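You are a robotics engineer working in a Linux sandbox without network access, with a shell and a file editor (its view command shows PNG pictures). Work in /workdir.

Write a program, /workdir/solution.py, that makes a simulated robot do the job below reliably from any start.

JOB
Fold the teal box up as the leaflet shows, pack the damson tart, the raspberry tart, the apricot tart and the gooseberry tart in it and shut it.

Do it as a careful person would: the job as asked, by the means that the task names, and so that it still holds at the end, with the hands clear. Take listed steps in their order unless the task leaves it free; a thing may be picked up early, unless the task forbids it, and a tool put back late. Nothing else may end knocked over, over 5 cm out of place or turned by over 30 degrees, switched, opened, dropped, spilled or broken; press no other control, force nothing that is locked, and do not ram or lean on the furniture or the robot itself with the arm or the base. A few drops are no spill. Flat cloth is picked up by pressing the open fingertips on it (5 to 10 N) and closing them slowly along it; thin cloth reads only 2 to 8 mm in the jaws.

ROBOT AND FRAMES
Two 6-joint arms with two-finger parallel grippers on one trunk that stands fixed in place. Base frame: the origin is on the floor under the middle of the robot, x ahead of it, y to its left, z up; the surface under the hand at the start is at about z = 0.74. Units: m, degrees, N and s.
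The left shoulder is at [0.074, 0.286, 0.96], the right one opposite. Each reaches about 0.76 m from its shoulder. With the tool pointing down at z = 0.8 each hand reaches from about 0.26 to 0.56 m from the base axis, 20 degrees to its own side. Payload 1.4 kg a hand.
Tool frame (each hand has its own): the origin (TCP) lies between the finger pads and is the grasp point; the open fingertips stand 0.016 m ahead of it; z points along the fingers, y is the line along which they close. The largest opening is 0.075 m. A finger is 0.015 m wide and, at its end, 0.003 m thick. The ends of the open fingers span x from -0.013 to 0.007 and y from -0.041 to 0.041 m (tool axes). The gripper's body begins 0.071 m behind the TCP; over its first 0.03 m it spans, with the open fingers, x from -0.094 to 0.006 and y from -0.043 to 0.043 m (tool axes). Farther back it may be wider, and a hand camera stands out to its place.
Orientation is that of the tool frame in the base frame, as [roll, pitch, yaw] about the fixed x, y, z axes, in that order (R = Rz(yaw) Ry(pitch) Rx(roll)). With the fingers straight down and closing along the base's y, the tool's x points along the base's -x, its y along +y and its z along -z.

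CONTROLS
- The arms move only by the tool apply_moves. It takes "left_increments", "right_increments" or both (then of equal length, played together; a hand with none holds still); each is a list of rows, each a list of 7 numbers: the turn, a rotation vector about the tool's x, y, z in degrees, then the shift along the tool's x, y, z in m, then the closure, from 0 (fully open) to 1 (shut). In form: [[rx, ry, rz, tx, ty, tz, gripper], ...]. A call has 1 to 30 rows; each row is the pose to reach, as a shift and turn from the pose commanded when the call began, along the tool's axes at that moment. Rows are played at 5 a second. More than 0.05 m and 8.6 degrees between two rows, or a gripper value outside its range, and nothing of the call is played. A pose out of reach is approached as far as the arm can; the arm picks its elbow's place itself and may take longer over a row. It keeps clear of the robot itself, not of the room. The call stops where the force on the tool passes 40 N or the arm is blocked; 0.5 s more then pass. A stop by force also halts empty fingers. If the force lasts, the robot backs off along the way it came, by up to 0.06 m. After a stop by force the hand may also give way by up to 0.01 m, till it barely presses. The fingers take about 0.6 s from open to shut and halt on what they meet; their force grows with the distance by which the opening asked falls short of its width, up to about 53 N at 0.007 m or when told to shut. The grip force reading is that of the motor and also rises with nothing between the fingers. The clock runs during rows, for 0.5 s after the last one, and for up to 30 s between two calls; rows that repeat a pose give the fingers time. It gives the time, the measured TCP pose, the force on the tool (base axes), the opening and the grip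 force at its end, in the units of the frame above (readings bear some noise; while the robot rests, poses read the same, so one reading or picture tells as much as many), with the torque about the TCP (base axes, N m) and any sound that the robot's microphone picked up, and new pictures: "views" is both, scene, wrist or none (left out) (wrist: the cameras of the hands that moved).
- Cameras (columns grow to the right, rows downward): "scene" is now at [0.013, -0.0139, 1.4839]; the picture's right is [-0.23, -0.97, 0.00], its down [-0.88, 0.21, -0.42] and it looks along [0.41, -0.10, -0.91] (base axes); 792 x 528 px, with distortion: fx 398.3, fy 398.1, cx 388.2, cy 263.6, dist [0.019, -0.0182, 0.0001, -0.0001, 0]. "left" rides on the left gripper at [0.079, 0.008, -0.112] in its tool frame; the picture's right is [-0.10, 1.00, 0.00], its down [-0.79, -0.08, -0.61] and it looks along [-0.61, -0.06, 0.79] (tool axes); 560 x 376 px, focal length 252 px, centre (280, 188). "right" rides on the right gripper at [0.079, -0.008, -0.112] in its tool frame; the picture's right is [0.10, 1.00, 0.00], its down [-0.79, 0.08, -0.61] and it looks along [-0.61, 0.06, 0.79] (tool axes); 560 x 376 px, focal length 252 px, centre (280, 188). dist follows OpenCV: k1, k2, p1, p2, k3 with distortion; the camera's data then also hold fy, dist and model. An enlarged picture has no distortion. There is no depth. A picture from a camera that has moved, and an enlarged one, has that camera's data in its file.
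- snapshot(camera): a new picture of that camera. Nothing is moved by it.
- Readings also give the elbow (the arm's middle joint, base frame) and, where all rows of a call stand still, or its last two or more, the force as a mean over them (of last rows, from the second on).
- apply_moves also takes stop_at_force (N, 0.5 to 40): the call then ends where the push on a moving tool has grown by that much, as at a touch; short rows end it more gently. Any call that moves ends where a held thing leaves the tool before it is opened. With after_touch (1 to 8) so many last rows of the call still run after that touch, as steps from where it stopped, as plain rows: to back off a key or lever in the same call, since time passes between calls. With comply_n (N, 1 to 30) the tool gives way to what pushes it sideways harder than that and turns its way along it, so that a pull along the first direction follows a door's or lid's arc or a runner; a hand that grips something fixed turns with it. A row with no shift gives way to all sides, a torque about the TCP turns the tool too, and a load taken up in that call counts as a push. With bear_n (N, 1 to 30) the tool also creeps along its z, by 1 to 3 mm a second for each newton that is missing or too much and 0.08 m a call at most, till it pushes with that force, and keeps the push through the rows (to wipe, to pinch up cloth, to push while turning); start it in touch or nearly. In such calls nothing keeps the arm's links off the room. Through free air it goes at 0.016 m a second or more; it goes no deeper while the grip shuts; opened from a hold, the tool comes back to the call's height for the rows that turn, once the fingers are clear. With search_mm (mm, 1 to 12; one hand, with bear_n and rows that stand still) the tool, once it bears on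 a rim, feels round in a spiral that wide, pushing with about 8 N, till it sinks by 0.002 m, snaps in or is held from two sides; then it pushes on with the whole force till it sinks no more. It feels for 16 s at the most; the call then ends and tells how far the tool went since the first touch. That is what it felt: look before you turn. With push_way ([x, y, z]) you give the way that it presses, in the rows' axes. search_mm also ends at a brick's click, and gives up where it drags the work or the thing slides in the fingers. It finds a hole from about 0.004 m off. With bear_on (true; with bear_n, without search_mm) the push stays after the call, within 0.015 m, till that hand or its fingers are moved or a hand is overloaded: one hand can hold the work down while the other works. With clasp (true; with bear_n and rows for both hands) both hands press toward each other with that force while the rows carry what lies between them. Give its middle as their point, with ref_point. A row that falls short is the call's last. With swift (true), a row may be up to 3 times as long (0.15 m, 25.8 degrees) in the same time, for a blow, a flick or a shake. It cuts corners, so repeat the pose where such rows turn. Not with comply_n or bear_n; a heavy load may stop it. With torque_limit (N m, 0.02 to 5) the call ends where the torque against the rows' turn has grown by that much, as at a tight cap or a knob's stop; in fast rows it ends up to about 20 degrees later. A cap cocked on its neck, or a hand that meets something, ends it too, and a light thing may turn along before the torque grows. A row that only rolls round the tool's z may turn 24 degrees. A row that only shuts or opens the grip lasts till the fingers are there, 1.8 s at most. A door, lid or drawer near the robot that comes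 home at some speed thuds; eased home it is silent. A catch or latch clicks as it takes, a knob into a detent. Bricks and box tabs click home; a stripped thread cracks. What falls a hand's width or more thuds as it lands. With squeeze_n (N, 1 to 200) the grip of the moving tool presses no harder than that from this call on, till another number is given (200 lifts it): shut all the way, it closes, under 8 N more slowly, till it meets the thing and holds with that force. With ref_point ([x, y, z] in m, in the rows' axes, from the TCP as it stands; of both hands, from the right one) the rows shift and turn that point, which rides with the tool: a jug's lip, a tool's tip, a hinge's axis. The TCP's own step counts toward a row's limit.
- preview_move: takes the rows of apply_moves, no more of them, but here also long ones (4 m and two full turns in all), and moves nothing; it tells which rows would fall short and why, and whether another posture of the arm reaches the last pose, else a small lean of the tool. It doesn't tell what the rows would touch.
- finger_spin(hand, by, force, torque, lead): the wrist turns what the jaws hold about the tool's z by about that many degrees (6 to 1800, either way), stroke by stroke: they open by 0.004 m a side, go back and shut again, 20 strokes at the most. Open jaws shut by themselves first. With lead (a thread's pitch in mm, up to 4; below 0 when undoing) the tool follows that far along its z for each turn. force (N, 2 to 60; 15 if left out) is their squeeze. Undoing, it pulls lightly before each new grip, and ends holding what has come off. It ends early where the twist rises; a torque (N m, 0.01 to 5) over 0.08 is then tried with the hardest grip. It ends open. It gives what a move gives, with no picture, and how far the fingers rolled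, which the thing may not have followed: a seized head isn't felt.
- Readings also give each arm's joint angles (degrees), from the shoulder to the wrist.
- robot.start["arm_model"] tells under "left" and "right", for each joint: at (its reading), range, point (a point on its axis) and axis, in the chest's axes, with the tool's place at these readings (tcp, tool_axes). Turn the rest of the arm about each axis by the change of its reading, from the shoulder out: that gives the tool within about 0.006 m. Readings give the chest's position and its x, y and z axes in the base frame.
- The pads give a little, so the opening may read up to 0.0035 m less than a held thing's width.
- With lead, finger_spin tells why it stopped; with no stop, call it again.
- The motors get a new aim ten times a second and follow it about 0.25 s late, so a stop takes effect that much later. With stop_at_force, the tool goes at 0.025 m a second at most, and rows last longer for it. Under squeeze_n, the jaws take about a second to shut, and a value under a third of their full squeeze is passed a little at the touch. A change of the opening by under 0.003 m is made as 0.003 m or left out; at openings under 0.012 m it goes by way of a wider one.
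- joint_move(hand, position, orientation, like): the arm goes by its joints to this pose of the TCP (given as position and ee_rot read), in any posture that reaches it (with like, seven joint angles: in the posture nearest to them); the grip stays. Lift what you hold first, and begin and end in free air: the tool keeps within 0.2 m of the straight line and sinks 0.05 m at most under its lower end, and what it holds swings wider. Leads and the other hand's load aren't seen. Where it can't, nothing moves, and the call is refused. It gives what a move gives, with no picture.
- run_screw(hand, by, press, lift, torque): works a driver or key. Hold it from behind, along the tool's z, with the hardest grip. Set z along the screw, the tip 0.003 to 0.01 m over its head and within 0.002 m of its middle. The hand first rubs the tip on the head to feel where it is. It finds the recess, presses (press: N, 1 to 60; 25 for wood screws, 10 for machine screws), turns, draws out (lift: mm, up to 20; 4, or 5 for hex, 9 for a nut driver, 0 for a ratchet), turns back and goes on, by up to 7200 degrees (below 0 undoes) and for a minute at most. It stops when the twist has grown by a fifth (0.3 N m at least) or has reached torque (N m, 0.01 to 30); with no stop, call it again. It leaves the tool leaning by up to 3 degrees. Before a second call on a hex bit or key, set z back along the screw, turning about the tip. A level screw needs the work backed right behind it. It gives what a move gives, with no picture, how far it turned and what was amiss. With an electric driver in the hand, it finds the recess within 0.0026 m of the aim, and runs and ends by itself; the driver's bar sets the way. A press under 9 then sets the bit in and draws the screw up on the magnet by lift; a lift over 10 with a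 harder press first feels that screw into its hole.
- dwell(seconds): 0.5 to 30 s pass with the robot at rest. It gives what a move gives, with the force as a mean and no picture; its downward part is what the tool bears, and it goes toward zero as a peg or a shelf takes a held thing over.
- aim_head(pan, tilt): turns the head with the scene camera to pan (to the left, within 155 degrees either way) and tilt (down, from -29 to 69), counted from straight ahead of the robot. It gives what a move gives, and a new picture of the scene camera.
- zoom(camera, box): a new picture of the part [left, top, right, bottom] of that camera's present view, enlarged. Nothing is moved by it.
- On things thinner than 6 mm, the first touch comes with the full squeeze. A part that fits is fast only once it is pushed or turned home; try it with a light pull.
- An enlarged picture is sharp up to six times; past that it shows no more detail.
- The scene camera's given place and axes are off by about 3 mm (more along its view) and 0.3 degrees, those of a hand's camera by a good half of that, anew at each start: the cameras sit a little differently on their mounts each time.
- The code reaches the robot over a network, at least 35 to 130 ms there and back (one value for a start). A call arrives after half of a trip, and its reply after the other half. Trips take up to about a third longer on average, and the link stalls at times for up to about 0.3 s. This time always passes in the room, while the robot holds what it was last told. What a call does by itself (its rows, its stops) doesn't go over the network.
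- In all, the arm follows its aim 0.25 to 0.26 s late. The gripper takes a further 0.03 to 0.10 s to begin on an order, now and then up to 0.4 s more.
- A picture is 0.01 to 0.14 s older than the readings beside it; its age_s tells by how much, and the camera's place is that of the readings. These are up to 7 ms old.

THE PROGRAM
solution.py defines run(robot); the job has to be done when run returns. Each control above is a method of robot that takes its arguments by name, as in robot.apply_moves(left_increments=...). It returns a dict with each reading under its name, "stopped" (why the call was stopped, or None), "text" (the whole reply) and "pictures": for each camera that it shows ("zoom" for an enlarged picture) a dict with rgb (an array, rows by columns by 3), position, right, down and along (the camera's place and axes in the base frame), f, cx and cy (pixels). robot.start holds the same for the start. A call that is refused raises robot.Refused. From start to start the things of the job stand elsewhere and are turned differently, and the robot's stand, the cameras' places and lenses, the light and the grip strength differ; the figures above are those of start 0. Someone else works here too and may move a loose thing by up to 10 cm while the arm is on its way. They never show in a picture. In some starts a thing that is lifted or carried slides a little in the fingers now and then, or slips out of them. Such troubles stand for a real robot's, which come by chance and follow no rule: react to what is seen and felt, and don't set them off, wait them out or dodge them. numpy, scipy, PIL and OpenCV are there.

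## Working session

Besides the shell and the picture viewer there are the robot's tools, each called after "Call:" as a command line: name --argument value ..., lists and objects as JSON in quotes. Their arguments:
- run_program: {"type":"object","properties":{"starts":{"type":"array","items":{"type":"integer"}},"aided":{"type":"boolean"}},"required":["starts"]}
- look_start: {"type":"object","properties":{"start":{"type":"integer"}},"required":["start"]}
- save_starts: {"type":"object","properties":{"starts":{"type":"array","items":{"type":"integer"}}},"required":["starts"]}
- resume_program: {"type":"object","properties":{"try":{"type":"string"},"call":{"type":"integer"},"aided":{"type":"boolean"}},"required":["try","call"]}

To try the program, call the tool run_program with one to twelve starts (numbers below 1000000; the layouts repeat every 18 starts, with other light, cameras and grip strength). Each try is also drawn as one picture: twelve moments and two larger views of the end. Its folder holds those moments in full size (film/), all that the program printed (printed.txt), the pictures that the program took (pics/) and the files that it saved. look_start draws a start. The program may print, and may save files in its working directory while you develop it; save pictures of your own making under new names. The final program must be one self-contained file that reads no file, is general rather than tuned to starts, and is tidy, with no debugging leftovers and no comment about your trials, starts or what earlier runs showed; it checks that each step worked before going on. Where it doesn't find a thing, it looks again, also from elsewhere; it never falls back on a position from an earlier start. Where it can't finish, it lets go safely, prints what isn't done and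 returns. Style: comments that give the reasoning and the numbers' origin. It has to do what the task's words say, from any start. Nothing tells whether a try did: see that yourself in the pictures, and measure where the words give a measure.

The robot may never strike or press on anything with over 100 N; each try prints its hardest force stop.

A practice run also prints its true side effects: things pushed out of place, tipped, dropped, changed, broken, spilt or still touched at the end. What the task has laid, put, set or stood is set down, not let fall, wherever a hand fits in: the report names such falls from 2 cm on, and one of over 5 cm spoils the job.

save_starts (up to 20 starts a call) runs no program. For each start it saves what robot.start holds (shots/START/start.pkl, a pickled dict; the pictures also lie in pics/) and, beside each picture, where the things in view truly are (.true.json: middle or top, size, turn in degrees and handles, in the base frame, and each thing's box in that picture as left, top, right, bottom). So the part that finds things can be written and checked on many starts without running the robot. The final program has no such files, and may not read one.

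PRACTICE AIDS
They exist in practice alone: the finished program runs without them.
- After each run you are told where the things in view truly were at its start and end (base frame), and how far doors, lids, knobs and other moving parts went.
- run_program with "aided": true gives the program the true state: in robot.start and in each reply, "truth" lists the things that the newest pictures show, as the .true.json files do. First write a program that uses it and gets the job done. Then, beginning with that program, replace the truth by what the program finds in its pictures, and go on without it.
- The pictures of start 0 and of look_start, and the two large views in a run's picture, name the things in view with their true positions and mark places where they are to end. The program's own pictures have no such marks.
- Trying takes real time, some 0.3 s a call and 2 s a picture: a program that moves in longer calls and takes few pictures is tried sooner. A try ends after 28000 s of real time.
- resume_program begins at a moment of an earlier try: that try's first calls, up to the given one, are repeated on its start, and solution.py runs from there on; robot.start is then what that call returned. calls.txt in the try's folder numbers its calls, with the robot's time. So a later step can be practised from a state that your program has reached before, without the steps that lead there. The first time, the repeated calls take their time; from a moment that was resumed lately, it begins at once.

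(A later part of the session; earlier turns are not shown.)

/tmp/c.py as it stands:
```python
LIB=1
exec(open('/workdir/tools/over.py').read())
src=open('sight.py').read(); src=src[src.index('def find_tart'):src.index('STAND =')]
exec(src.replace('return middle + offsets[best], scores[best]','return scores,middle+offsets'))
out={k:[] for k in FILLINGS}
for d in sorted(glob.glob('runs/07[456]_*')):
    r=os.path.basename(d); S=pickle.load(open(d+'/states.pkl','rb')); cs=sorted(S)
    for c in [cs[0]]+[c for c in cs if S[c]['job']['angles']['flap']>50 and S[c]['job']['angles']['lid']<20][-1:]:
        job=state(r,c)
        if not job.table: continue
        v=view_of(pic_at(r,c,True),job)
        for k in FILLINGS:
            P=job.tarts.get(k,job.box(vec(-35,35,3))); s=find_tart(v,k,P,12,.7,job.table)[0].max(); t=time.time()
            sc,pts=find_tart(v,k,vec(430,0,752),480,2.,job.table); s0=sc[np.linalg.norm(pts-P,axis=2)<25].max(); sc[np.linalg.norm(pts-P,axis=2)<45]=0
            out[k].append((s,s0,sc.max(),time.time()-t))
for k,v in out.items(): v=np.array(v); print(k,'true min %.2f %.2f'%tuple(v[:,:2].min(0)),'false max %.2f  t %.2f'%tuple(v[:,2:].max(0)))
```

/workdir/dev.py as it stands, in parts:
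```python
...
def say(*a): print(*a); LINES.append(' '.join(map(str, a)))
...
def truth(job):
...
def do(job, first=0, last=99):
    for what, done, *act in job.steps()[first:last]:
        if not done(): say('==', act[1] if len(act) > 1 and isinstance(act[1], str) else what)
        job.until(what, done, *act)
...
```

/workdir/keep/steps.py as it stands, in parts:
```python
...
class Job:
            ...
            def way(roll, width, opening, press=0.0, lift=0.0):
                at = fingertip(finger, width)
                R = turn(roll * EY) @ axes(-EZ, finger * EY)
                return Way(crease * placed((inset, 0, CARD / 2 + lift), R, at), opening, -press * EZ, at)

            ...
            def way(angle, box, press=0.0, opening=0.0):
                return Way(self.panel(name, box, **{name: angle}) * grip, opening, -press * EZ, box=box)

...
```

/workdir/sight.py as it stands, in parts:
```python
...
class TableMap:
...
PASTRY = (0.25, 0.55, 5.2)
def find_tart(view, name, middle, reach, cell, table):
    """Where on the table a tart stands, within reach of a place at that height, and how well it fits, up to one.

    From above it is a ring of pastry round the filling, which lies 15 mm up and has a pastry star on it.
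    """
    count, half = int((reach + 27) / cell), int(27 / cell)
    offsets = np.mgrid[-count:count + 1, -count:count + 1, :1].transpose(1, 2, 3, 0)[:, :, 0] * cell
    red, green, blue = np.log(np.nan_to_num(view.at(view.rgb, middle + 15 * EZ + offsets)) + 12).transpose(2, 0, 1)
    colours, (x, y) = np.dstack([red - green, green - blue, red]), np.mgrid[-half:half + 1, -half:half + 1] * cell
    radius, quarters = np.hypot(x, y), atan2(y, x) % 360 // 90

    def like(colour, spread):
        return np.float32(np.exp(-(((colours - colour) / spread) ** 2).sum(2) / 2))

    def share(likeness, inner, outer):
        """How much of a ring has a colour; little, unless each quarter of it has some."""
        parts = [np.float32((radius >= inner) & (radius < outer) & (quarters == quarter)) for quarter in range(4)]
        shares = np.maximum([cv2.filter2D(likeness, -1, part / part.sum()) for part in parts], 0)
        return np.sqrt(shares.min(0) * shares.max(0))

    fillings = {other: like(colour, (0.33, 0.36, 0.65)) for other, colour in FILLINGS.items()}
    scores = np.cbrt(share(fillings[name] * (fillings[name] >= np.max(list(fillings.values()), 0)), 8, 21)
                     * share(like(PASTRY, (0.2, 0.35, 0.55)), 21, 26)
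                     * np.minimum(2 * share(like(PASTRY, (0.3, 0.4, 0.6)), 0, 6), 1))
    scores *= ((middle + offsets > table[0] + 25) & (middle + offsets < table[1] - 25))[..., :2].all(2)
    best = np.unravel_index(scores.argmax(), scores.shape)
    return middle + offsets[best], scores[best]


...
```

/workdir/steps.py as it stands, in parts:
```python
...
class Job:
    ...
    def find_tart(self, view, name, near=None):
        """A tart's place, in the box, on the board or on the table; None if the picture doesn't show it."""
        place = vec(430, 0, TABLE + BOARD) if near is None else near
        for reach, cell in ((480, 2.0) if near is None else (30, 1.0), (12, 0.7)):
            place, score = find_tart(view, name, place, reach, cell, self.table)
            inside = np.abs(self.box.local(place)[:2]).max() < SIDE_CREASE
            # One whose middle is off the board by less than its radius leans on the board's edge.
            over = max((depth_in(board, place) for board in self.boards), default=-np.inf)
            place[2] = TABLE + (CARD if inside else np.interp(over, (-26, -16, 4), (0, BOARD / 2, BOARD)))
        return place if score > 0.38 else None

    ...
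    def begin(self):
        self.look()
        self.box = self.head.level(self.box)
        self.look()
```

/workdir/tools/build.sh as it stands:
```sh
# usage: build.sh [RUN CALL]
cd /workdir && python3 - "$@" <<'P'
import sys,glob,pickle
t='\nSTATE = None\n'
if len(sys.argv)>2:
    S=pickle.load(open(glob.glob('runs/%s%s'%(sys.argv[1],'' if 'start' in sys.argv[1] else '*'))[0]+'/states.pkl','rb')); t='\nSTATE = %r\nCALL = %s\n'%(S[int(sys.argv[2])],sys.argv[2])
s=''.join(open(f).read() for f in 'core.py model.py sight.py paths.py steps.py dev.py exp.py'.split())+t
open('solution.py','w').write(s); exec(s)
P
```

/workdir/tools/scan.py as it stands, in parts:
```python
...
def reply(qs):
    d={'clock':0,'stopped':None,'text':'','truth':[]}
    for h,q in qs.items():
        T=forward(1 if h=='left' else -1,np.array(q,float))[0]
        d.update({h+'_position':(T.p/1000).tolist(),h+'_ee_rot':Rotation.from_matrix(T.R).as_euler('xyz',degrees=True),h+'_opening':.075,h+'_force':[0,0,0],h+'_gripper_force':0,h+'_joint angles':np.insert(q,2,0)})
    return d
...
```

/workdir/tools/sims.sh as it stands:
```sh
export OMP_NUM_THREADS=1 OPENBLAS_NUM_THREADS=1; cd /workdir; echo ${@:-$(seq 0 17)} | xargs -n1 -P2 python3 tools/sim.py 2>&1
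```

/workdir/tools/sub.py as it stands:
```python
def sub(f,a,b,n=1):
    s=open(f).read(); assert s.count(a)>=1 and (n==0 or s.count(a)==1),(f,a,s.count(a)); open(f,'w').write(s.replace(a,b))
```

```bash
cd /workdir && python3 - <<'E'
exec(open('/workdir/tools/sub.py').read())
s=open('sight.py').read(); a=s.index('    scores = np.cbrt('); b=s.index('    scores *= ((middle')
open('sight.py','w').write(s[:a]+'''    filling, pastry = fillings[name] * (fillings[name] >= np.max(list(fillings.values()), 0)), like(PASTRY, (0.3, 0.4, 0.6))
    scores = np.sqrt(share(filling, 8, 21) * np.sqrt(share(pastry, 21, 26) * np.minimum(2 * share(pastry, 0, 6), 1)))
'''+s[b:])
sub('steps.py','return place if score > 0.38 else None','return place if score > 0.35 else None  # a tart scores 0.5 or more, anything else under 0.3')
E
python3 /tmp/c.py; cat > exp.py <<'E'
def main(job):
    move = job.rig.move
    def traced(arm, ways, *a, **k):
        stop = move(arm, ways, *a, **k); f = sys._getframe(1)
        if f.f_code.co_name == 'roll_front' and 'squeeze_n' in k:
            T = truth(job)[1]; say('[%d o%.1f T%.0f/%.0f%s]' % (k['squeeze_n'], arm.opening, T['top'], T['front'] + T['top'] + T['inner'], ' C' * job.rig.reply['text'].count('click')))
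        if f.f_code.co_name == 'pinch' and k.get('step') == 5: say('F%.0f' % arm.force[2])
        if f.f_code.co_name == 'jaws' and f.f_back.f_code.co_name == 'pinch' and not arm.way.opening: say('o%.0f' % arm.opening)
        return stop
    job.rig.move = traced
    job.begin(); do(job)
E
sh tools/build.sh && time sh tools/sims.sh 13 15 16 17 | cut -c1-900
```

```text
damson true min 0.52 0.51 false max 0.41  t 0.39
raspberry true min 0.49 0.49 false max 0.00  t 0.39
apricot true min 0.76 0.76 false max 0.16  t 0.39
gooseberry true min 0.78 0.77 false max 0.09  t 0.38
13 (env?) 23s |sideL l8 l6 l5 |sideR l8 >(341 200 29) l4 l7 |fearL >(361 241 10) l8 |fearR >(361 240 6) l5 |front l8,r4 l8 |bearR r6,l6 |bearL r6,l8 |wingL l8 |wingR l8 |back l3 |wingR >(306 400 -26) l4 |wingL l6 |flap >(420 140 15) l6 |damso r2 |raspb r2 |apric r2 |goose r4 |lid r8,l8
15 (env?) 31s |sideL >(389 197 -5) l8 >(400 241 20) l6 l4 |sideR l8 >(340 200 35) l5 l7 |fearL >(361 238 10) l8 |fearR >(358 239 5) l6 |front l8,r4 l8 |bearR r6,l6 |bearL r6,l8 |wingL l8 |wingR l8 |back l4 |wingR >(299 402 -25) l4 |wingL l6 |flap >(419 138 15) l5 |damso r-1 |raspb r-1 |apric r1 |goose r1 |lid r7,l8
16 (env?) 27s |sideL l8 >(397 241 20) l4 l6 |sideR l8 >(340 201 30) l4 l7 |fearL >(362 240 10) l8 |fearR >(358 241 5) l5 |front l8,r4 l8 |bearR r6,l6 |bearL r6,l8 |wingL l8 |wingR l8 |back >(359 241 15) l5 |wingR >(314 401 -26) l4 |wingL >(308 400 -25) l6 |flap >(420 139 16) l6 |damso r1 |raspb r2 |apric r2 |goose r2 |lid r7,l8
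17 (env?) 46s |sideL l8 l8 >(363 240 10) l5 |sideR l8 >(360 201 39) l3 l7 |fearL >(361 239 10) l8 |fearR >(360 240 6) l5 |front l8,r6 l8 |bearR r6,l6 |bearL r6,l8 |wingL l8 |wingR l8 |back l6 |wingR >(349 402 -26) l2 |wingL >(455 195 21) >(497 112 40) l3 |flap l5 |damso r0 |raspb r0 |apric r2 |goose r2 |lid >(421 141 15) r8,l8
real	1m18.903s
user	2m9.273s
sys	0m0.324s
```

```bash
cd /workdir
echo ok
```

```text
ok
```

Call:
run_program --starts '[54,55,57,58,59,60,61,65,67,69,70,71]' --aided true

```text
start 54: the program ran to its end; ended at 1589 s after 645 calls; force stops 0; side effects: none; picture: runs/077_start54/film.png
truly, at the start (base frame, m): teal box middle [0.368, 0.126, 0.741], turned 37.0 degrees; damson tart middle [0.396, -0.217, 0.761], turned -147.0 degrees; teal box inside top [0.367, 0.127, 0.743], turned 37.0 degrees; raspberry tart middle [0.326, -0.263, 0.761], turned -124.0 degrees; apricot tart middle [0.445, -0.292, 0.761], turned -101.0 degrees; gooseberry tart middle [0.375, -0.338, 0.761], turned -78.0 degrees; teal box left side middle [0.284, 0.063, 0.741], turned to 0.0 degrees (shut 90.0, open 0.0); cooling board middle [0.385, -0.278, 0.746], turned -147.0 degrees; teal box left front ear middle [0.351, -0.027, 0.741], turned to -0.0 degrees (shut 90.0, open 0.0); teal box left back ear middle [0.218, 0.151, 0.741], turned to 0.0 degrees (shut 90.0, open 0.0); teal box front wall middle [0.435, 0.037, 0.741], turned to -0.0 degrees (shut 90.0, open 0.0); teal box wall top middle [0.451, 0.015, 0.741], turned to -0.0 degrees (shut 90.0, open 0.0); teal box inner wall middle [0.467, -0.006, 0.741], turned to 0.0 degrees (shut 90.0, open 0.0); teal box back wall middle [0.302, 0.215, 0.741], turned to -0.0 degrees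 (shut 90.0, open 0.0); teal box right side middle [0.453, 0.189, 0.741], turned to 0.0 degrees (shut 90.0, open 0.0); teal box left lid wing middle [0.16, 0.244, 0.741], turned to 0.0 degrees (shut 90.0, open 0.0)
truly, at the end (base frame, m): teal box middle [0.348, 0.136, 0.742], turned 36.0 degrees; damson tart middle [0.396, -0.217, 0.761], turned -147.0 degrees; teal box inside top [0.347, 0.138, 0.743], turned 36.0 degrees; raspberry tart middle [0.326, -0.263, 0.761], turned -124.0 degrees; apricot tart middle [0.445, -0.292, 0.761], turned -101.0 degrees; gooseberry tart middle [0.375, -0.338, 0.761], turned -78.0 degrees; teal box lid flap middle [0.162, 0.394, 0.742], turned to 0.0 degrees (shut 90.0, open 0.0); teal box right lid wing middle [0.297, 0.37, 0.742], turned to 0.5 degrees (shut 90.0, open 0.0); teal box lid middle [0.221, 0.312, 0.741], turned to 0.0 degrees (shut 90.0, open 0.0)
truly, parts that move: teal box left side turns from 90 (shut) to 0 (open) degrees: 0 at the start, 0 to 134.1 on the way, 78.6 at the end; teal box left front ear turns from 90 (shut) to 0 (open) degrees: -0 at the start, -0.2 to -0 on the way, -0.2 at the end; teal box left back ear turns from 90 (shut) to 0 (open) degrees: 0 at the start, 0 to 0 on the way, -0 at the end; teal box front wall turns from 90 (shut) to 0 (open) degrees: -0 at the start, -0 to 0.3 on the way, 0 at the end; teal box wall top turns from 90 (shut) to 0 (open) degrees: -0 at the start, -0 to -0 on the way, -0 at the end; teal box inner wall turns from 90 (shut) to 0 (open) degrees: 0 at the start, 0 to 0 on the way, 0 at the end; teal box back wall turns from 90 (shut) to 0 (open) degrees: -0 at the start, -0.2 to 0.4 on the way, -0 at the end; teal box right side turns from 90 (shut) to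 0 (open) degrees: 0 at the start, -0.1 to 1.4 on the way, -0 at the end























































































































































































































































































































































































































































































































































































































































































































































































































































































































































































































































































































































































































































































































































































































































































































































































































































































































































































































































































































































































































































































































































































































































































































































































































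



















































































































































FAILED raising the sides

start 55: the program ran to its end; ended at 1191 s after 514 calls; force stops 85, the hardest at 53 N; side effects: none; picture: runs/077_start55/film.png
truly, at the start (base frame, m): teal box middle [0.476, 0.154, 0.741], turned -13.0 degrees; damson tart middle [0.311, -0.085, 0.761], turned -101.0 degrees; teal box inside top [0.476, 0.156, 0.743], turned -13.0 degrees; raspberry tart middle [0.295, -0.167, 0.761], turned -78.0 degrees; apricot tart middle [0.4, -0.103, 0.761], turned -55.0 degrees; gooseberry tart middle [0.383, -0.185, 0.761], turned -32.0 degrees; teal box left front ear middle [0.348, 0.067, 0.741], turned to -0.0 degrees (shut 90.0, open 0.0); teal box left side middle [0.373, 0.177, 0.741], turned to 0.0 degrees (shut 90.0, open 0.0); teal box front wall middle [0.451, 0.046, 0.741], turned to -0.0 degrees (shut 90.0, open 0.0); teal box wall top middle [0.445, 0.019, 0.741], turned to -0.0 degrees (shut 90.0, open 0.0); teal box inner wall middle [0.44, -0.007, 0.741], turned to 0.0 degrees (shut 90.0, open 0.0); teal box left back ear middle [0.397, 0.285, 0.741], turned to 0.0 degrees (shut 90.0, open 0.0); teal box back wall middle [0.5, 0.262, 0.741], turned to -0.0 degrees (shut 90.0, open 0.0); cooling board middle [0.347, -0.135, 0.746], turned -101.0 degrees; teal box right front ear middle [0.554, 0.021, 0.741], turned to -0.0 degrees (shut 90.0, open 0.0); teal box right side middle [0.579, 0.131, 0.741], turned to 0.0 degrees (shut 90.0, open 0.0)
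truly, at the end (base frame, m): teal box middle [0.505, 0.15, 0.742], turned -2.0 degrees; damson tart middle [0.311, -0.085, 0.761], turned -101.0 degrees; teal box inside top [0.505, 0.151, 0.743], turned -2.0 degrees; raspberry tart middle [0.295, -0.167, 0.761], turned -78.0 degrees; apricot tart middle [0.4, -0.103, 0.761], turned -55.0 degrees; gooseberry tart middle [0.383, -0.185, 0.761], turned -32.0 degrees
truly, parts that move: teal box left front ear turns from 90 (shut) to 0 (open) degrees: -0 at the start, -0 to 0.8 on the way, 0.6 at the end; teal box left side turns from 90 (shut) to 0 (open) degrees: 0 at the start, -0.1 to 1.4 on the way, -0 at the end; teal box front wall turns from 90 (shut) to 0 (open) degrees: -0 at the start, -0 to 0.1 on the way, -0 at the end; teal box wall top turns from 90 (shut) to 0 (open) degrees: -0 at the start, -0 to -0 on the way, 0 at the end; teal box inner wall turns from 90 (shut) to 0 (open) degrees: 0 at the start, 0 to 0 on the way, 0 at the end; teal box left back ear turns from 90 (shut) to 0 (open) degrees: 0 at the start, 0 to 1.4 on the way, 1.2 at the end; teal box back wall turns from 90 (shut) to 0 (open) degrees: -0 at the start, -0 to -0 on the way, -0 at the end; teal box right front ear turns from 90 (shut) to 0 (open) degrees: -0 at the start, -0 to -0 on the way, 0 at the end


































































































































































































































































































































































































































































































































































































































































































































































































































































































































































































































































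








































































































































































































































































































































































































































































































































































































































































































































































































































































































































































































































































































































































































































































































































































































































































































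FAILED raising the sides

start 57: the program ran to its end; ended at 1119 s after 518 calls; force stops 111, the hardest at 60 N; side effects: none; picture: runs/077_start57/film.png
truly, at the start (base frame, m): teal box middle [0.518, 0.296, 0.741], turned -12.0 degrees; damson tart middle [0.489, -0.148, 0.761], turned 27.0 degrees; teal box inside top [0.518, 0.298, 0.743], turned -12.0 degrees; raspberry tart middle [0.564, -0.11, 0.761], turned 50.0 degrees; apricot tart middle [0.449, -0.068, 0.761], turned 73.0 degrees; gooseberry tart middle [0.524, -0.03, 0.761], turned 96.0 degrees; teal box left front ear middle [0.391, 0.209, 0.741], turned to -0.0 degrees (shut 90.0, open 0.0); teal box left side middle [0.415, 0.318, 0.741], turned to 0.0 degrees (shut 90.0, open 0.0); teal box front wall middle [0.495, 0.188, 0.741], turned to -0.0 degrees (shut 90.0, open 0.0); teal box wall top middle [0.489, 0.161, 0.741], turned to -0.0 degrees (shut 90.0, open 0.0); teal box inner wall middle [0.483, 0.135, 0.741], turned to 0.0 degrees (shut 90.0, open 0.0); teal box left back ear middle [0.438, 0.426, 0.741], turned to 0.0 degrees (shut 90.0, open 0.0); teal box back wall middle [0.541, 0.404, 0.741], turned to -0.0 degrees (shut 90.0, open 0.0); teal box right front ear middle [0.598, 0.164, 0.741], turned to -0.0 degrees (shut 90.0, open 0.0); teal box right side middle [0.621, 0.274, 0.741], turned to 0.0 degrees (shut 90.0, open 0.0); teal box left lid wing middle [0.471, 0.531, 0.741], turned to 0.0 degrees (shut 90.0, open 0.0)
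truly, at the end (base frame, m): teal box middle [0.426, 0.329, 0.742], turned -11.0 degrees; damson tart middle [0.489, -0.148, 0.761], turned 27.0 degrees; teal box inside top [0.426, 0.33, 0.743], turned -11.0 degrees; raspberry tart middle [0.564, -0.11, 0.761], turned 50.0 degrees; apricot tart middle [0.449, -0.068, 0.761], turned 73.0 degrees; gooseberry tart middle [0.524, -0.03, 0.761], turned 96.0 degrees; teal box left lid wing middle [0.376, 0.563, 0.742], turned to 0.1 degrees (shut 90.0, open 0.0); teal box left back ear middle [0.345, 0.458, 0.742], turned to 1.0 degrees (shut 90.0, open 0.0); teal box left side middle [0.322, 0.35, 0.742], turned to 0.0 degrees (shut 90.0, open 0.0); teal box lid middle [0.469, 0.541, 0.741], turned to 0.0 degrees (shut 90.0, open 0.0); teal box lid flap middle [0.489, 0.639, 0.742], turned to 0.0 degrees (shut 90.0, open 0.0); teal box back wall middle [0.448, 0.437, 0.742], turned to -0.0 degrees (shut 90.0, open 0.0)
truly, parts that move: teal box left front ear turns from 90 (shut) to 0 (open) degrees: -0 at the start, -0 to 1.2 on the way, 0.5 at the end; teal box left side turns from 90 (shut) to 0 (open) degrees: 0 at the start, -0.3 to 3.6 on the way, 0 at the end; teal box front wall turns from 90 (shut) to 0 (open) degrees: -0 at the start, -0 to 0.2 on the way, 0 at the end; teal box wall top turns from 90 (shut) to 0 (open) degrees: -0 at the start, -0 to -0 on the way, -0 at the end; teal box inner wall turns from 90 (shut) to 0 (open) degrees: 0 at the start, 0 to 0 on the way, 0 at the end; teal box left back ear turns from 90 (shut) to 0 (open) degrees: 0 at the start, 0 to 1.4 on the way, 1 at the end; teal box back wall turns from 90 (shut) to 0 (open) degrees: -0 at the start, -0.1 to -0 on the way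, -0 at the end; teal box right front ear turns from 90 (shut) to 0 (open) degrees: -0 at the start, -0 to 0.4 on the way, -0 at the end























































































































































































































































































































































































































































































































































































































































































































































































































































































































































































































































































































































































































































































































































































































































































































































































































































































































































































































































































































































































































































































































































































































































































































































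



















































































































































































































FAILED raising the sides

start 58: the program ran to its end; ended at 1074 s after 493 calls; force stops 77, the hardest at 61 N; side effects: none; picture: runs/077_start58/film.png
truly, at the start (base frame, m): teal box middle [0.325, 0.297, 0.741], turned 14.0 degrees; damson tart middle [0.512, -0.078, 0.761], turned -174.0 degrees; teal box inside top [0.324, 0.298, 0.743], turned 14.0 degrees; raspberry tart middle [0.429, -0.087, 0.761], turned -151.0 degrees; apricot tart middle [0.522, -0.167, 0.761], turned -128.0 degrees; gooseberry tart middle [0.438, -0.176, 0.761], turned -105.0 degrees; teal box inner wall middle [0.365, 0.137, 0.741], turned to 0.0 degrees (shut 90.0, open 0.0); teal box wall top middle [0.358, 0.163, 0.741], turned to -0.0 degrees (shut 90.0, open 0.0); teal box left front ear middle [0.25, 0.162, 0.741], turned to -0.0 degrees (shut 90.0, open 0.0); teal box front wall middle [0.352, 0.189, 0.741], turned to -0.0 degrees (shut 90.0, open 0.0); teal box left side middle [0.222, 0.271, 0.741], turned to 0.0 degrees (shut 90.0, open 0.0); teal box right front ear middle [0.454, 0.214, 0.741], turned to -0.0 degrees (shut 90.0, open 0.0); cooling board middle [0.475, -0.127, 0.746], turned -174.0 degrees; teal box right side middle [0.427, 0.323, 0.741], turned to 0.0 degrees (shut 90.0, open 0.0); teal box left back ear middle [0.195, 0.378, 0.741], turned to 0.0 degrees (shut 90.0, open 0.0); teal box back wall middle [0.297, 0.404, 0.741], turned to -0.0 degrees (shut 90.0, open 0.0)
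truly, at the end (base frame, m): teal box middle [0.368, 0.37, 0.742], turned 28.0 degrees; damson tart middle [0.512, -0.078, 0.761], turned -174.0 degrees; teal box inside top [0.367, 0.372, 0.743], turned 28.0 degrees; raspberry tart middle [0.429, -0.087, 0.761], turned -151.0 degrees; apricot tart middle [0.522, -0.167, 0.761], turned -128.0 degrees; gooseberry tart middle [0.438, -0.176, 0.761], turned -105.0 degrees; teal box lid flap middle [0.22, 0.651, 0.742], turned to 0.0 degrees (shut 90.0, open 0.0); teal box left lid wing middle [0.181, 0.52, 0.742], turned to 0.1 degrees (shut 90.0, open 0.0); teal box lid middle [0.267, 0.562, 0.741], turned to -0.0 degrees (shut 90.0, open 0.0); teal box right lid wing middle [0.35, 0.609, 0.742], turned to 0.0 degrees (shut 90.0, open 0.0); teal box left back ear middle [0.223, 0.419, 0.742], turned to 0.6 degrees (shut 90.0, open 0.0); teal box back wall middle [0.316, 0.468, 0.742], turned to -0.0 degrees (shut 90.0, open 0.0); teal box right back ear middle [0.41, 0.517, 0.742], turned to 0.0 degrees (shut 90.0, open 0.0); teal box left side middle [0.274, 0.321, 0.742], turned to 0.0 degrees (shut 90.0, open 0.0); wooden peg middle [0.301, -0.92, 0.748], turned -75.0 degrees
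truly, parts that move: teal box inner wall turns from 90 (shut) to 0 (open) degrees: 0 at the start, 0 to 0 on the way, 0 at the end; teal box wall top turns from 90 (shut) to 0 (open) degrees: -0 at the start, -0 to -0 on the way, -0 at the end; teal box left front ear turns from 90 (shut) to 0 (open) degrees: -0 at the start, -0 to 0.5 on the way, 0.5 at the end; teal box front wall turns from 90 (shut) to 0 (open) degrees: -0 at the start, -0 to 0.1 on the way, 0 at the end; teal box left side turns from 90 (shut) to 0 (open) degrees: 0 at the start, -0.1 to 2.9 on the way, 0 at the end; teal box right front ear turns from 90 (shut) to 0 (open) degrees: -0 at the start, -0 to 0.1 on the way, 0 at the end; teal box right side turns from 90 (shut) to 0 (open) degrees: 0 at the start, 0 to 0 on the way, 0 at the end; teal box left back ear turns from 90 (shut) to 0 (open) degrees: 0 at the start, 0 to 0.8 on the way, 0.6 at the end













































































































































































































































































































































































































































































































































































































































































































































































































































































































































































































































































































































































































































































































































































































































































































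





























































































































































































































































































































































































































































































































































































































































































































































































































































































































































































































































FAILED raising the sides

start 59: the program ran to its end; ended at 1263 s after 526 calls; force stops 84, the hardest at 54 N; side effects: none; picture: runs/077_start59/film.png
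truly, at the start (base frame, m): teal box middle [0.426, 0.081, 0.741], turned -25.0 degrees; damson tart middle [0.359, -0.348, 0.761], turned 38.0 degrees; teal box inside top [0.427, 0.083, 0.743], turned -25.0 degrees; raspberry tart middle [0.425, -0.296, 0.761], turned 61.0 degrees; apricot tart middle [0.304, -0.276, 0.761], turned 84.0 degrees; gooseberry tart middle [0.37, -0.225, 0.761], turned 107.0 degrees; teal box left front ear middle [0.283, 0.024, 0.741], turned to -0.0 degrees (shut 90.0, open 0.0); cooling board middle [0.364, -0.286, 0.746], turned 38.0 degrees; teal box wall top middle [0.368, -0.044, 0.741], turned to -0.0 degrees (shut 90.0, open 0.0); teal box front wall middle [0.38, -0.019, 0.741], turned to -0.0 degrees (shut 90.0, open 0.0); teal box inner wall middle [0.357, -0.069, 0.741], turned to 0.0 degrees (shut 90.0, open 0.0); teal box left side middle [0.331, 0.126, 0.741], turned to 0.0 degrees (shut 90.0, open 0.0); teal box right front ear middle [0.475, -0.065, 0.741], turned to -0.0 degrees (shut 90.0, open 0.0); teal box left back ear middle [0.377, 0.226, 0.741], turned to 0.0 degrees (shut 90.0, open 0.0); teal box right side middle [0.522, 0.037, 0.741], turned to 0.0 degrees (shut 90.0, open 0.0); teal box back wall middle [0.473, 0.182, 0.741], turned to -0.0 degrees (shut 90.0, open 0.0)
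truly, at the end (base frame, m): teal box middle [0.431, 0.161, 0.742], turned -19.0 degrees; damson tart middle [0.359, -0.348, 0.761], turned 38.0 degrees; teal box inside top [0.431, 0.163, 0.743], turned -19.0 degrees; raspberry tart middle [0.425, -0.296, 0.761], turned 61.0 degrees; apricot tart middle [0.304, -0.276, 0.761], turned 84.0 degrees; gooseberry tart middle [0.37, -0.225, 0.761], turned 107.0 degrees; teal box left lid wing middle [0.412, 0.4, 0.742], turned to 0.0 degrees (shut 90.0, open 0.0)
truly, parts that move: teal box left front ear turns from 90 (shut) to 0 (open) degrees: -0 at the start, -0 to 1 on the way, 0.5 at the end; teal box wall top turns from 90 (shut) to 0 (open) degrees: -0 at the start, -0 to -0 on the way, -0 at the end; teal box front wall turns from 90 (shut) to 0 (open) degrees: -0 at the start, -0 to 0.3 on the way, 0 at the end; teal box inner wall turns from 90 (shut) to 0 (open) degrees: 0 at the start, 0 to 0 on the way, 0 at the end; teal box left side turns from 90 (shut) to 0 (open) degrees: 0 at the start, -0.1 to 1.6 on the way, -0 at the end; teal box right front ear turns from 90 (shut) to 0 (open) degrees: -0 at the start, -0 to 0.1 on the way, 0 at the end; teal box left back ear turns from 90 (shut) to 0 (open) degrees: 0 at the start, 0 to 1.3 on the way, 1 at the end; teal box right side turns from 90 (shut) to 0 (open) degrees: 0 at the start, 0 to 0 on the way, 0 at the end








































































































































































































































































































































































































































































































































































































































































































































































































































































































































































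


































































































































































































































































































































































































































































































































































































































































































































































































































































































































































































































































































































































































































































































































































































































































































































































































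FAILED raising the sides

start 60: the program ran to its end; ended at 1064 s after 512 calls; force stops 75, the hardest at 56 N; side effects: none; picture: runs/077_start60/film.png
truly, at the start (base frame, m): teal box middle [0.347, 0.221, 0.741], turned -36.0 degrees; damson tart middle [0.572, -0.27, 0.761], turned 91.0 degrees; teal box inside top [0.348, 0.222, 0.743], turned -36.0 degrees; raspberry tart middle [0.57, -0.186, 0.761], turned 114.0 degrees; apricot tart middle [0.482, -0.272, 0.761], turned 137.0 degrees; gooseberry tart middle [0.48, -0.188, 0.761], turned 160.0 degrees; teal box right front ear middle [0.366, 0.068, 0.741], turned to -0.0 degrees (shut 90.0, open 0.0); teal box front wall middle [0.282, 0.132, 0.741], turned to -0.0 degrees (shut 90.0, open 0.0); teal box wall top middle [0.265, 0.109, 0.741], turned to -0.0 degrees (shut 90.0, open 0.0); teal box inner wall middle [0.249, 0.088, 0.741], turned to 0.0 degrees (shut 90.0, open 0.0); teal box right side middle [0.432, 0.158, 0.741], turned to 0.0 degrees (shut 90.0, open 0.0); teal box left front ear middle [0.195, 0.193, 0.741], turned to -0.0 degrees (shut 90.0, open 0.0); teal box left side middle [0.262, 0.283, 0.741], turned to 0.0 degrees (shut 90.0, open 0.0); teal box right back ear middle [0.497, 0.247, 0.741], turned to 0.0 degrees (shut 90.0, open 0.0); teal box back wall middle [0.413, 0.31, 0.741], turned to -0.0 degrees (shut 90.0, open 0.0); teal box left back ear middle [0.327, 0.372, 0.741], turned to 0.0 degrees (shut 90.0, open 0.0)
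truly, at the end (base frame, m): teal box middle [0.441, 0.197, 0.742], turned -24.0 degrees; damson tart middle [0.572, -0.27, 0.761], turned 91.0 degrees; teal box inside top [0.442, 0.199, 0.743], turned -24.0 degrees; raspberry tart middle [0.57, -0.186, 0.761], turned 114.0 degrees; apricot tart middle [0.482, -0.272, 0.761], turned 137.0 degrees; gooseberry tart middle [0.48, -0.188, 0.761], turned 160.0 degrees; teal box left lid wing middle [0.443, 0.437, 0.742], turned to 0.1 degrees (shut 90.0, open 0.0); teal box left back ear middle [0.389, 0.341, 0.742], turned to 0.8 degrees (shut 90.0, open 0.0)
truly, parts that move: teal box right front ear turns from 90 (shut) to 0 (open) degrees: -0 at the start, -0 to 0.1 on the way, -0 at the end; teal box front wall turns from 90 (shut) to 0 (open) degrees: -0 at the start, -0 to 0.1 on the way, 0 at the end; teal box wall top turns from 90 (shut) to 0 (open) degrees: -0 at the start, -0 to -0 on the way, -0 at the end; teal box inner wall turns from 90 (shut) to 0 (open) degrees: 0 at the start, 0 to 0 on the way, 0 at the end; teal box right side turns from 90 (shut) to 0 (open) degrees: 0 at the start, 0 to 0 on the way, 0 at the end; teal box left front ear turns from 90 (shut) to 0 (open) degrees: -0 at the start, -0 to 0.3 on the way, 0.2 at the end; teal box left side turns from 90 (shut) to 0 (open) degrees: 0 at the start, -0.1 to 3.6 on the way, 0 at the end; teal box right back ear turns from 90 (shut) to 0 (open) degrees: 0 at the start, 0 to 0 on the way, 0 at the end



































































































































































































































































































































































































































































































































































































































































































































































































































































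







































































































































































































































































































































































































































































































































































































































































































































































































































































































































































































































































































































































































































































































































































































































































































































































































































































































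FAILED raising the sides

start 61: the program ran to its end; ended at 1253 s after 540 calls; force stops 106, the hardest at 56 N; side effects: none; picture: runs/077_start61/film.png
truly, at the start (base frame, m): teal box middle [0.488, 0.114, 0.741], turned -16.0 degrees; damson tart middle [0.429, -0.376, 0.761], turned 12.0 degrees; teal box inside top [0.489, 0.116, 0.743], turned -16.0 degrees; raspberry tart middle [0.511, -0.358, 0.761], turned 35.0 degrees; apricot tart middle [0.41, -0.288, 0.761], turned 58.0 degrees; gooseberry tart middle [0.492, -0.27, 0.761], turned 81.0 degrees; teal box left front ear middle [0.356, 0.035, 0.741], turned to -0.0 degrees (shut 90.0, open 0.0); teal box left side middle [0.387, 0.143, 0.741], turned to 0.0 degrees (shut 90.0, open 0.0); teal box wall top middle [0.45, -0.019, 0.741], turned to -0.0 degrees (shut 90.0, open 0.0); teal box inner wall middle [0.443, -0.045, 0.741], turned to 0.0 degrees (shut 90.0, open 0.0); teal box front wall middle [0.458, 0.008, 0.741], turned to -0.0 degrees (shut 90.0, open 0.0); teal box left back ear middle [0.417, 0.249, 0.741], turned to 0.0 degrees (shut 90.0, open 0.0); teal box right front ear middle [0.559, -0.023, 0.741], turned to -0.0 degrees (shut 90.0, open 0.0); teal box back wall middle [0.518, 0.221, 0.741], turned to -0.0 degrees (shut 90.0, open 0.0); teal box right side middle [0.59, 0.085, 0.741], turned to 0.0 degrees (shut 90.0, open 0.0); cooling board middle [0.46, -0.323, 0.746], turned 12.0 degrees
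truly, at the end (base frame, m): teal box middle [0.48, 0.163, 0.742], turned -10.0 degrees; damson tart middle [0.429, -0.376, 0.761], turned 12.0 degrees; teal box inside top [0.481, 0.165, 0.743], turned -10.0 degrees; raspberry tart middle [0.511, -0.358, 0.761], turned 35.0 degrees; apricot tart middle [0.41, -0.288, 0.761], turned 58.0 degrees; gooseberry tart middle [0.492, -0.27, 0.761], turned 81.0 degrees
truly, parts that move: teal box left front ear turns from 90 (shut) to 0 (open) degrees: -0 at the start, -0 to 0.8 on the way, 0.7 at the end; teal box left side turns from 90 (shut) to 0 (open) degrees: 0 at the start, -0.1 to 1.9 on the way, -0 at the end; teal box wall top turns from 90 (shut) to 0 (open) degrees: -0 at the start, -0 to -0 on the way, -0 at the end; teal box inner wall turns from 90 (shut) to 0 (open) degrees: 0 at the start, 0 to 0 on the way, 0 at the end; teal box front wall turns from 90 (shut) to 0 (open) degrees: -0 at the start, -0 to -0 on the way, 0 at the end; teal box left back ear turns from 90 (shut) to 0 (open) degrees: 0 at the start, 0 to 1.1 on the way, 0.8 at the end; teal box right front ear turns from 90 (shut) to 0 (open) degrees: -0 at the start, -0 to 0.1 on the way, 0 at the end; teal box back wall turns from 90 (shut) to 0 (open) degrees: -0 at the start, -0 to -0 on the way, 0 at the end






































































































































































































































































































































































































































































































































































































































































































































































































































































































































































































































































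




































































































































































































































































































































































































































































































































































































































































































































































































































































































































































































































































































































































































































































































































































































































































































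FAILED raising the sides

start 65: the program ran to its end; ended at 1084 s after 494 calls; force stops 75, the hardest at 66 N; side effects: none; picture: runs/077_start65/film.png
truly, at the start (base frame, m): teal box middle [0.344, 0.268, 0.741], turned -15.0 degrees; damson tart middle [0.503, -0.049, 0.761], turned -169.0 degrees; teal box inside top [0.345, 0.27, 0.743], turned -15.0 degrees; raspberry tart middle [0.421, -0.064, 0.761], turned -146.0 degrees; apricot tart middle [0.52, -0.137, 0.761], turned -123.0 degrees; gooseberry tart middle [0.437, -0.153, 0.761], turned -100.0 degrees; teal box front wall middle [0.316, 0.161, 0.741], turned to -0.0 degrees (shut 90.0, open 0.0); teal box wall top middle [0.309, 0.134, 0.741], turned to -0.0 degrees (shut 90.0, open 0.0); teal box left side middle [0.242, 0.295, 0.741], turned to 0.0 degrees (shut 90.0, open 0.0); teal box left front ear middle [0.213, 0.186, 0.741], turned to -0.0 degrees (shut 90.0, open 0.0); teal box inner wall middle [0.302, 0.108, 0.741], turned to 0.0 degrees (shut 90.0, open 0.0); teal box right side middle [0.446, 0.241, 0.741], turned to 0.0 degrees (shut 90.0, open 0.0); teal box right front ear middle [0.417, 0.132, 0.741], turned to -0.0 degrees (shut 90.0, open 0.0); cooling board middle [0.47, -0.101, 0.746], turned -169.0 degrees; teal box back wall middle [0.373, 0.375, 0.741], turned to -0.0 degrees (shut 90.0, open 0.0); teal box left back ear middle [0.27, 0.402, 0.741], turned to 0.0 degrees (shut 90.0, open 0.0)
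truly, at the end (base frame, m): teal box middle [0.423, 0.283, 0.742], turned -2.0 degrees; damson tart middle [0.503, -0.049, 0.761], turned -169.0 degrees; teal box inside top [0.423, 0.285, 0.743], turned -2.0 degrees; raspberry tart middle [0.421, -0.064, 0.761], turned -146.0 degrees; apricot tart middle [0.52, -0.137, 0.761], turned -123.0 degrees; gooseberry tart middle [0.437, -0.153, 0.761], turned -100.0 degrees; teal box left lid wing middle [0.335, 0.506, 0.742], turned to 0.0 degrees (shut 90.0, open 0.0); teal box left back ear middle [0.322, 0.397, 0.742], turned to 0.6 degrees (shut 90.0, open 0.0); teal box lid flap middle [0.434, 0.6, 0.742], turned to 0.0 degrees (shut 90.0, open 0.0); teal box lid middle [0.431, 0.499, 0.741], turned to -0.0 degrees (shut 90.0, open 0.0); wooden peg middle [0.3, -0.92, 0.748], turned -75.0 degrees
truly, parts that move: teal box front wall turns from 90 (shut) to 0 (open) degrees: -0 at the start, -0 to 0.1 on the way, 0 at the end; teal box wall top turns from 90 (shut) to 0 (open) degrees: -0 at the start, -0 to -0 on the way, -0 at the end; teal box left side turns from 90 (shut) to 0 (open) degrees: 0 at the start, -0.1 to 3.1 on the way, 0 at the end; teal box left front ear turns from 90 (shut) to 0 (open) degrees: -0 at the start, -0 to 0.7 on the way, 0.5 at the end; teal box inner wall turns from 90 (shut) to 0 (open) degrees: 0 at the start, 0 to 0 on the way, 0 at the end; teal box right side turns from 90 (shut) to 0 (open) degrees: 0 at the start, 0 to 0 on the way, 0 at the end; teal box right front ear turns from 90 (shut) to 0 (open) degrees: -0 at the start, -0 to 0.1 on the way, 0 at the end; teal box back wall turns from 90 (shut) to 0 (open) degrees: -0 at the start, -0 to 0.1 on the way, 0 at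 the end























































































































































































































































































































































































































































































































































































































































































































































































































































































































































































































































































































































































































































































































































































































































































































































































































































































































































































































































































































































































































































































































































































































































































































































































































































































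



















































































FAILED raising the sides

start 67: the program ran to its end; ended at 1087 s after 419 calls; force stops 0; side effects: none; picture: runs/077_start67/film.png
truly, at the start (base frame, m): teal box middle [0.408, 0.082, 0.741], turned 13.0 degrees; damson tart middle [0.442, -0.299, 0.761], turned 137.0 degrees; teal box inside top [0.408, 0.083, 0.743], turned 13.0 degrees; raspberry tart middle [0.381, -0.241, 0.761], turned 160.0 degrees; apricot tart middle [0.38, -0.364, 0.761], turned -177.0 degrees; gooseberry tart middle [0.319, -0.307, 0.761], turned -154.0 degrees; teal box left front ear middle [0.331, -0.052, 0.741], turned to -0.0 degrees (shut 90.0, open 0.0); teal box left side middle [0.305, 0.058, 0.741], turned to 0.0 degrees (shut 90.0, open 0.0); cooling board middle [0.38, -0.303, 0.746], turned 137.0 degrees; teal box front wall middle [0.433, -0.026, 0.741], turned to -0.0 degrees (shut 90.0, open 0.0); teal box wall top middle [0.439, -0.053, 0.741], turned to -0.0 degrees (shut 90.0, open 0.0); teal box inner wall middle [0.445, -0.079, 0.741], turned to 0.0 degrees (shut 90.0, open 0.0); teal box left back ear middle [0.28, 0.165, 0.741], turned to 0.0 degrees (shut 90.0, open 0.0); teal box back wall middle [0.383, 0.19, 0.741], turned to -0.0 degrees (shut 90.0, open 0.0); teal box right front ear middle [0.536, -0.004, 0.741], turned to -0.0 degrees (shut 90.0, open 0.0); teal box right side middle [0.511, 0.106, 0.741], turned to 0.0 degrees (shut 90.0, open 0.0)
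truly, at the end (base frame, m): teal box middle [0.399, 0.096, 0.742], turned 16.0 degrees; damson tart middle [0.442, -0.299, 0.761], turned 137.0 degrees; teal box inside top [0.399, 0.098, 0.743], turned 16.0 degrees; raspberry tart middle [0.381, -0.241, 0.761], turned 160.0 degrees; apricot tart middle [0.38, -0.364, 0.761], turned -177.0 degrees; gooseberry tart middle [0.319, -0.307, 0.761], turned -154.0 degrees; teal box lid flap middle [0.313, 0.401, 0.742], turned to 0.0 degrees (shut 90.0, open 0.0)
truly, parts that move: teal box left front ear turns from 90 (shut) to 0 (open) degrees: -0 at the start, -0.4 to -0 on the way, -0.4 at the end; teal box left side turns from 90 (shut) to 0 (open) degrees: 0 at the start, 0 to 133.5 on the way, 77.8 at the end; teal box front wall turns from 90 (shut) to 0 (open) degrees: -0 at the start, -0 to 0.9 on the way, 0 at the end; teal box wall top turns from 90 (shut) to 0 (open) degrees: -0 at the start, -0 to -0 on the way, -0 at the end; teal box inner wall turns from 90 (shut) to 0 (open) degrees: 0 at the start, 0 to 0 on the way, 0 at the end; teal box left back ear turns from 90 (shut) to 0 (open) degrees: 0 at the start, 0 to 0 on the way, 0 at the end; teal box back wall turns from 90 (shut) to 0 (open) degrees: -0 at the start, -1.3 to 0.2 on the way, -0 at the end; teal box right front ear turns from 90 (shut) to 0 (open) degrees: -0 at the start, -0 to 1.1 on the way, 0.7 at the end





























































































































































































































































































































































































































































































































































































































































































































































































































































































































































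













































































































































































































































































































































































































































































































































































































































































































































































































































































































































































































































































































































































































































































































































































































































































































































































































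FAILED raising the sides

start 69: the program ran to its end; ended at 1097 s after 493 calls; force stops 46, the hardest at 57 N; side effects: none; picture: runs/077_start69/film.png
truly, at the start (base frame, m): teal box middle [0.328, 0.155, 0.741], turned -5.0 degrees; damson tart middle [0.567, -0.12, 0.761], turned 84.0 degrees; teal box inside top [0.328, 0.157, 0.743], turned -5.0 degrees; raspberry tart middle [0.576, -0.036, 0.761], turned 107.0 degrees; apricot tart middle [0.477, -0.11, 0.761], turned 130.0 degrees; gooseberry tart middle [0.487, -0.026, 0.761], turned 153.0 degrees; teal box front wall middle [0.318, 0.045, 0.741], turned to -0.0 degrees (shut 90.0, open 0.0); teal box wall top middle [0.316, 0.018, 0.741], turned to -0.0 degrees (shut 90.0, open 0.0); teal box left side middle [0.222, 0.164, 0.741], turned to 0.0 degrees (shut 90.0, open 0.0); teal box left front ear middle [0.213, 0.052, 0.741], turned to -0.0 degrees (shut 90.0, open 0.0); teal box inner wall middle [0.314, -0.009, 0.741], turned to 0.0 degrees (shut 90.0, open 0.0); teal box right side middle [0.433, 0.147, 0.741], turned to 0.0 degrees (shut 90.0, open 0.0); teal box right front ear middle [0.424, 0.035, 0.741], turned to -0.0 degrees (shut 90.0, open 0.0); teal box back wall middle [0.337, 0.266, 0.741], turned to -0.0 degrees (shut 90.0, open 0.0); teal box left back ear middle [0.232, 0.274, 0.741], turned to 0.0 degrees (shut 90.0, open 0.0); teal box right back ear middle [0.442, 0.256, 0.741], turned to 0.0 degrees (shut 90.0, open 0.0)
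truly, at the end (base frame, m): teal box middle [0.384, 0.244, 0.742], turned 18.0 degrees; damson tart middle [0.568, -0.121, 0.761], turned 84.0 degrees; teal box inside top [0.383, 0.245, 0.743], turned 18.0 degrees; raspberry tart middle [0.577, -0.037, 0.761], turned 107.0 degrees; apricot tart middle [0.478, -0.111, 0.761], turned 130.0 degrees; gooseberry tart middle [0.488, -0.027, 0.761], turned 153.0 degrees; teal box lid flap middle [0.288, 0.546, 0.742], turned to 0.0 degrees (shut 90.0, open 0.0); teal box left lid wing middle [0.226, 0.424, 0.742], turned to 0.1 degrees (shut 90.0, open 0.0); teal box lid middle [0.318, 0.45, 0.742], turned to 0.0 degrees (shut 90.0, open 0.0); teal box right lid wing middle [0.409, 0.482, 0.742], turned to 0.0 degrees (shut 90.0, open 0.0); teal box left back ear middle [0.25, 0.317, 0.742], turned to 0.4 degrees (shut 90.0, open 0.0); wooden peg middle [0.3, -0.92, 0.748], turned -75.0 degrees; teal box back wall middle [0.35, 0.349, 0.742], turned to -0.0 degrees (shut 90.0, open 0.0)
truly, parts that move: teal box front wall turns from 90 (shut) to 0 (open) degrees: -0 at the start, -0 to 0.1 on the way, 0 at the end; teal box wall top turns from 90 (shut) to 0 (open) degrees: -0 at the start, -0 to -0 on the way, -0 at the end; teal box left side turns from 90 (shut) to 0 (open) degrees: 0 at the start, -0.1 to 1.4 on the way, -0 at the end; teal box left front ear turns from 90 (shut) to 0 (open) degrees: -0 at the start, -0 to 0.3 on the way, 0.2 at the end; teal box inner wall turns from 90 (shut) to 0 (open) degrees: 0 at the start, 0 to 0 on the way, 0 at the end; teal box right side turns from 90 (shut) to 0 (open) degrees: 0 at the start, 0 to 0 on the way, 0 at the end; teal box right front ear turns from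 90 (shut) to 0 (open) degrees: -0 at the start, -0 to 0.1 on the way, 0 at the end; teal box back wall turns from 90 (shut) to 0 (open) degrees: -0 at the start, -0 to -0 on the way, -0 at the end


























































































































































































































































































































































































































































































































































































































































































































































































































































































































































































































































































































































































































































































































































































































































































































































































































































































































































































































































































































































































































































































































































































































































































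
















































































































































































































































































FAILED raising the sides

start 70: the program ran to its end; ended at 999 s after 407 calls; force stops 1, the hardest at 40 N; side effects: none; picture: runs/077_start70/film.png
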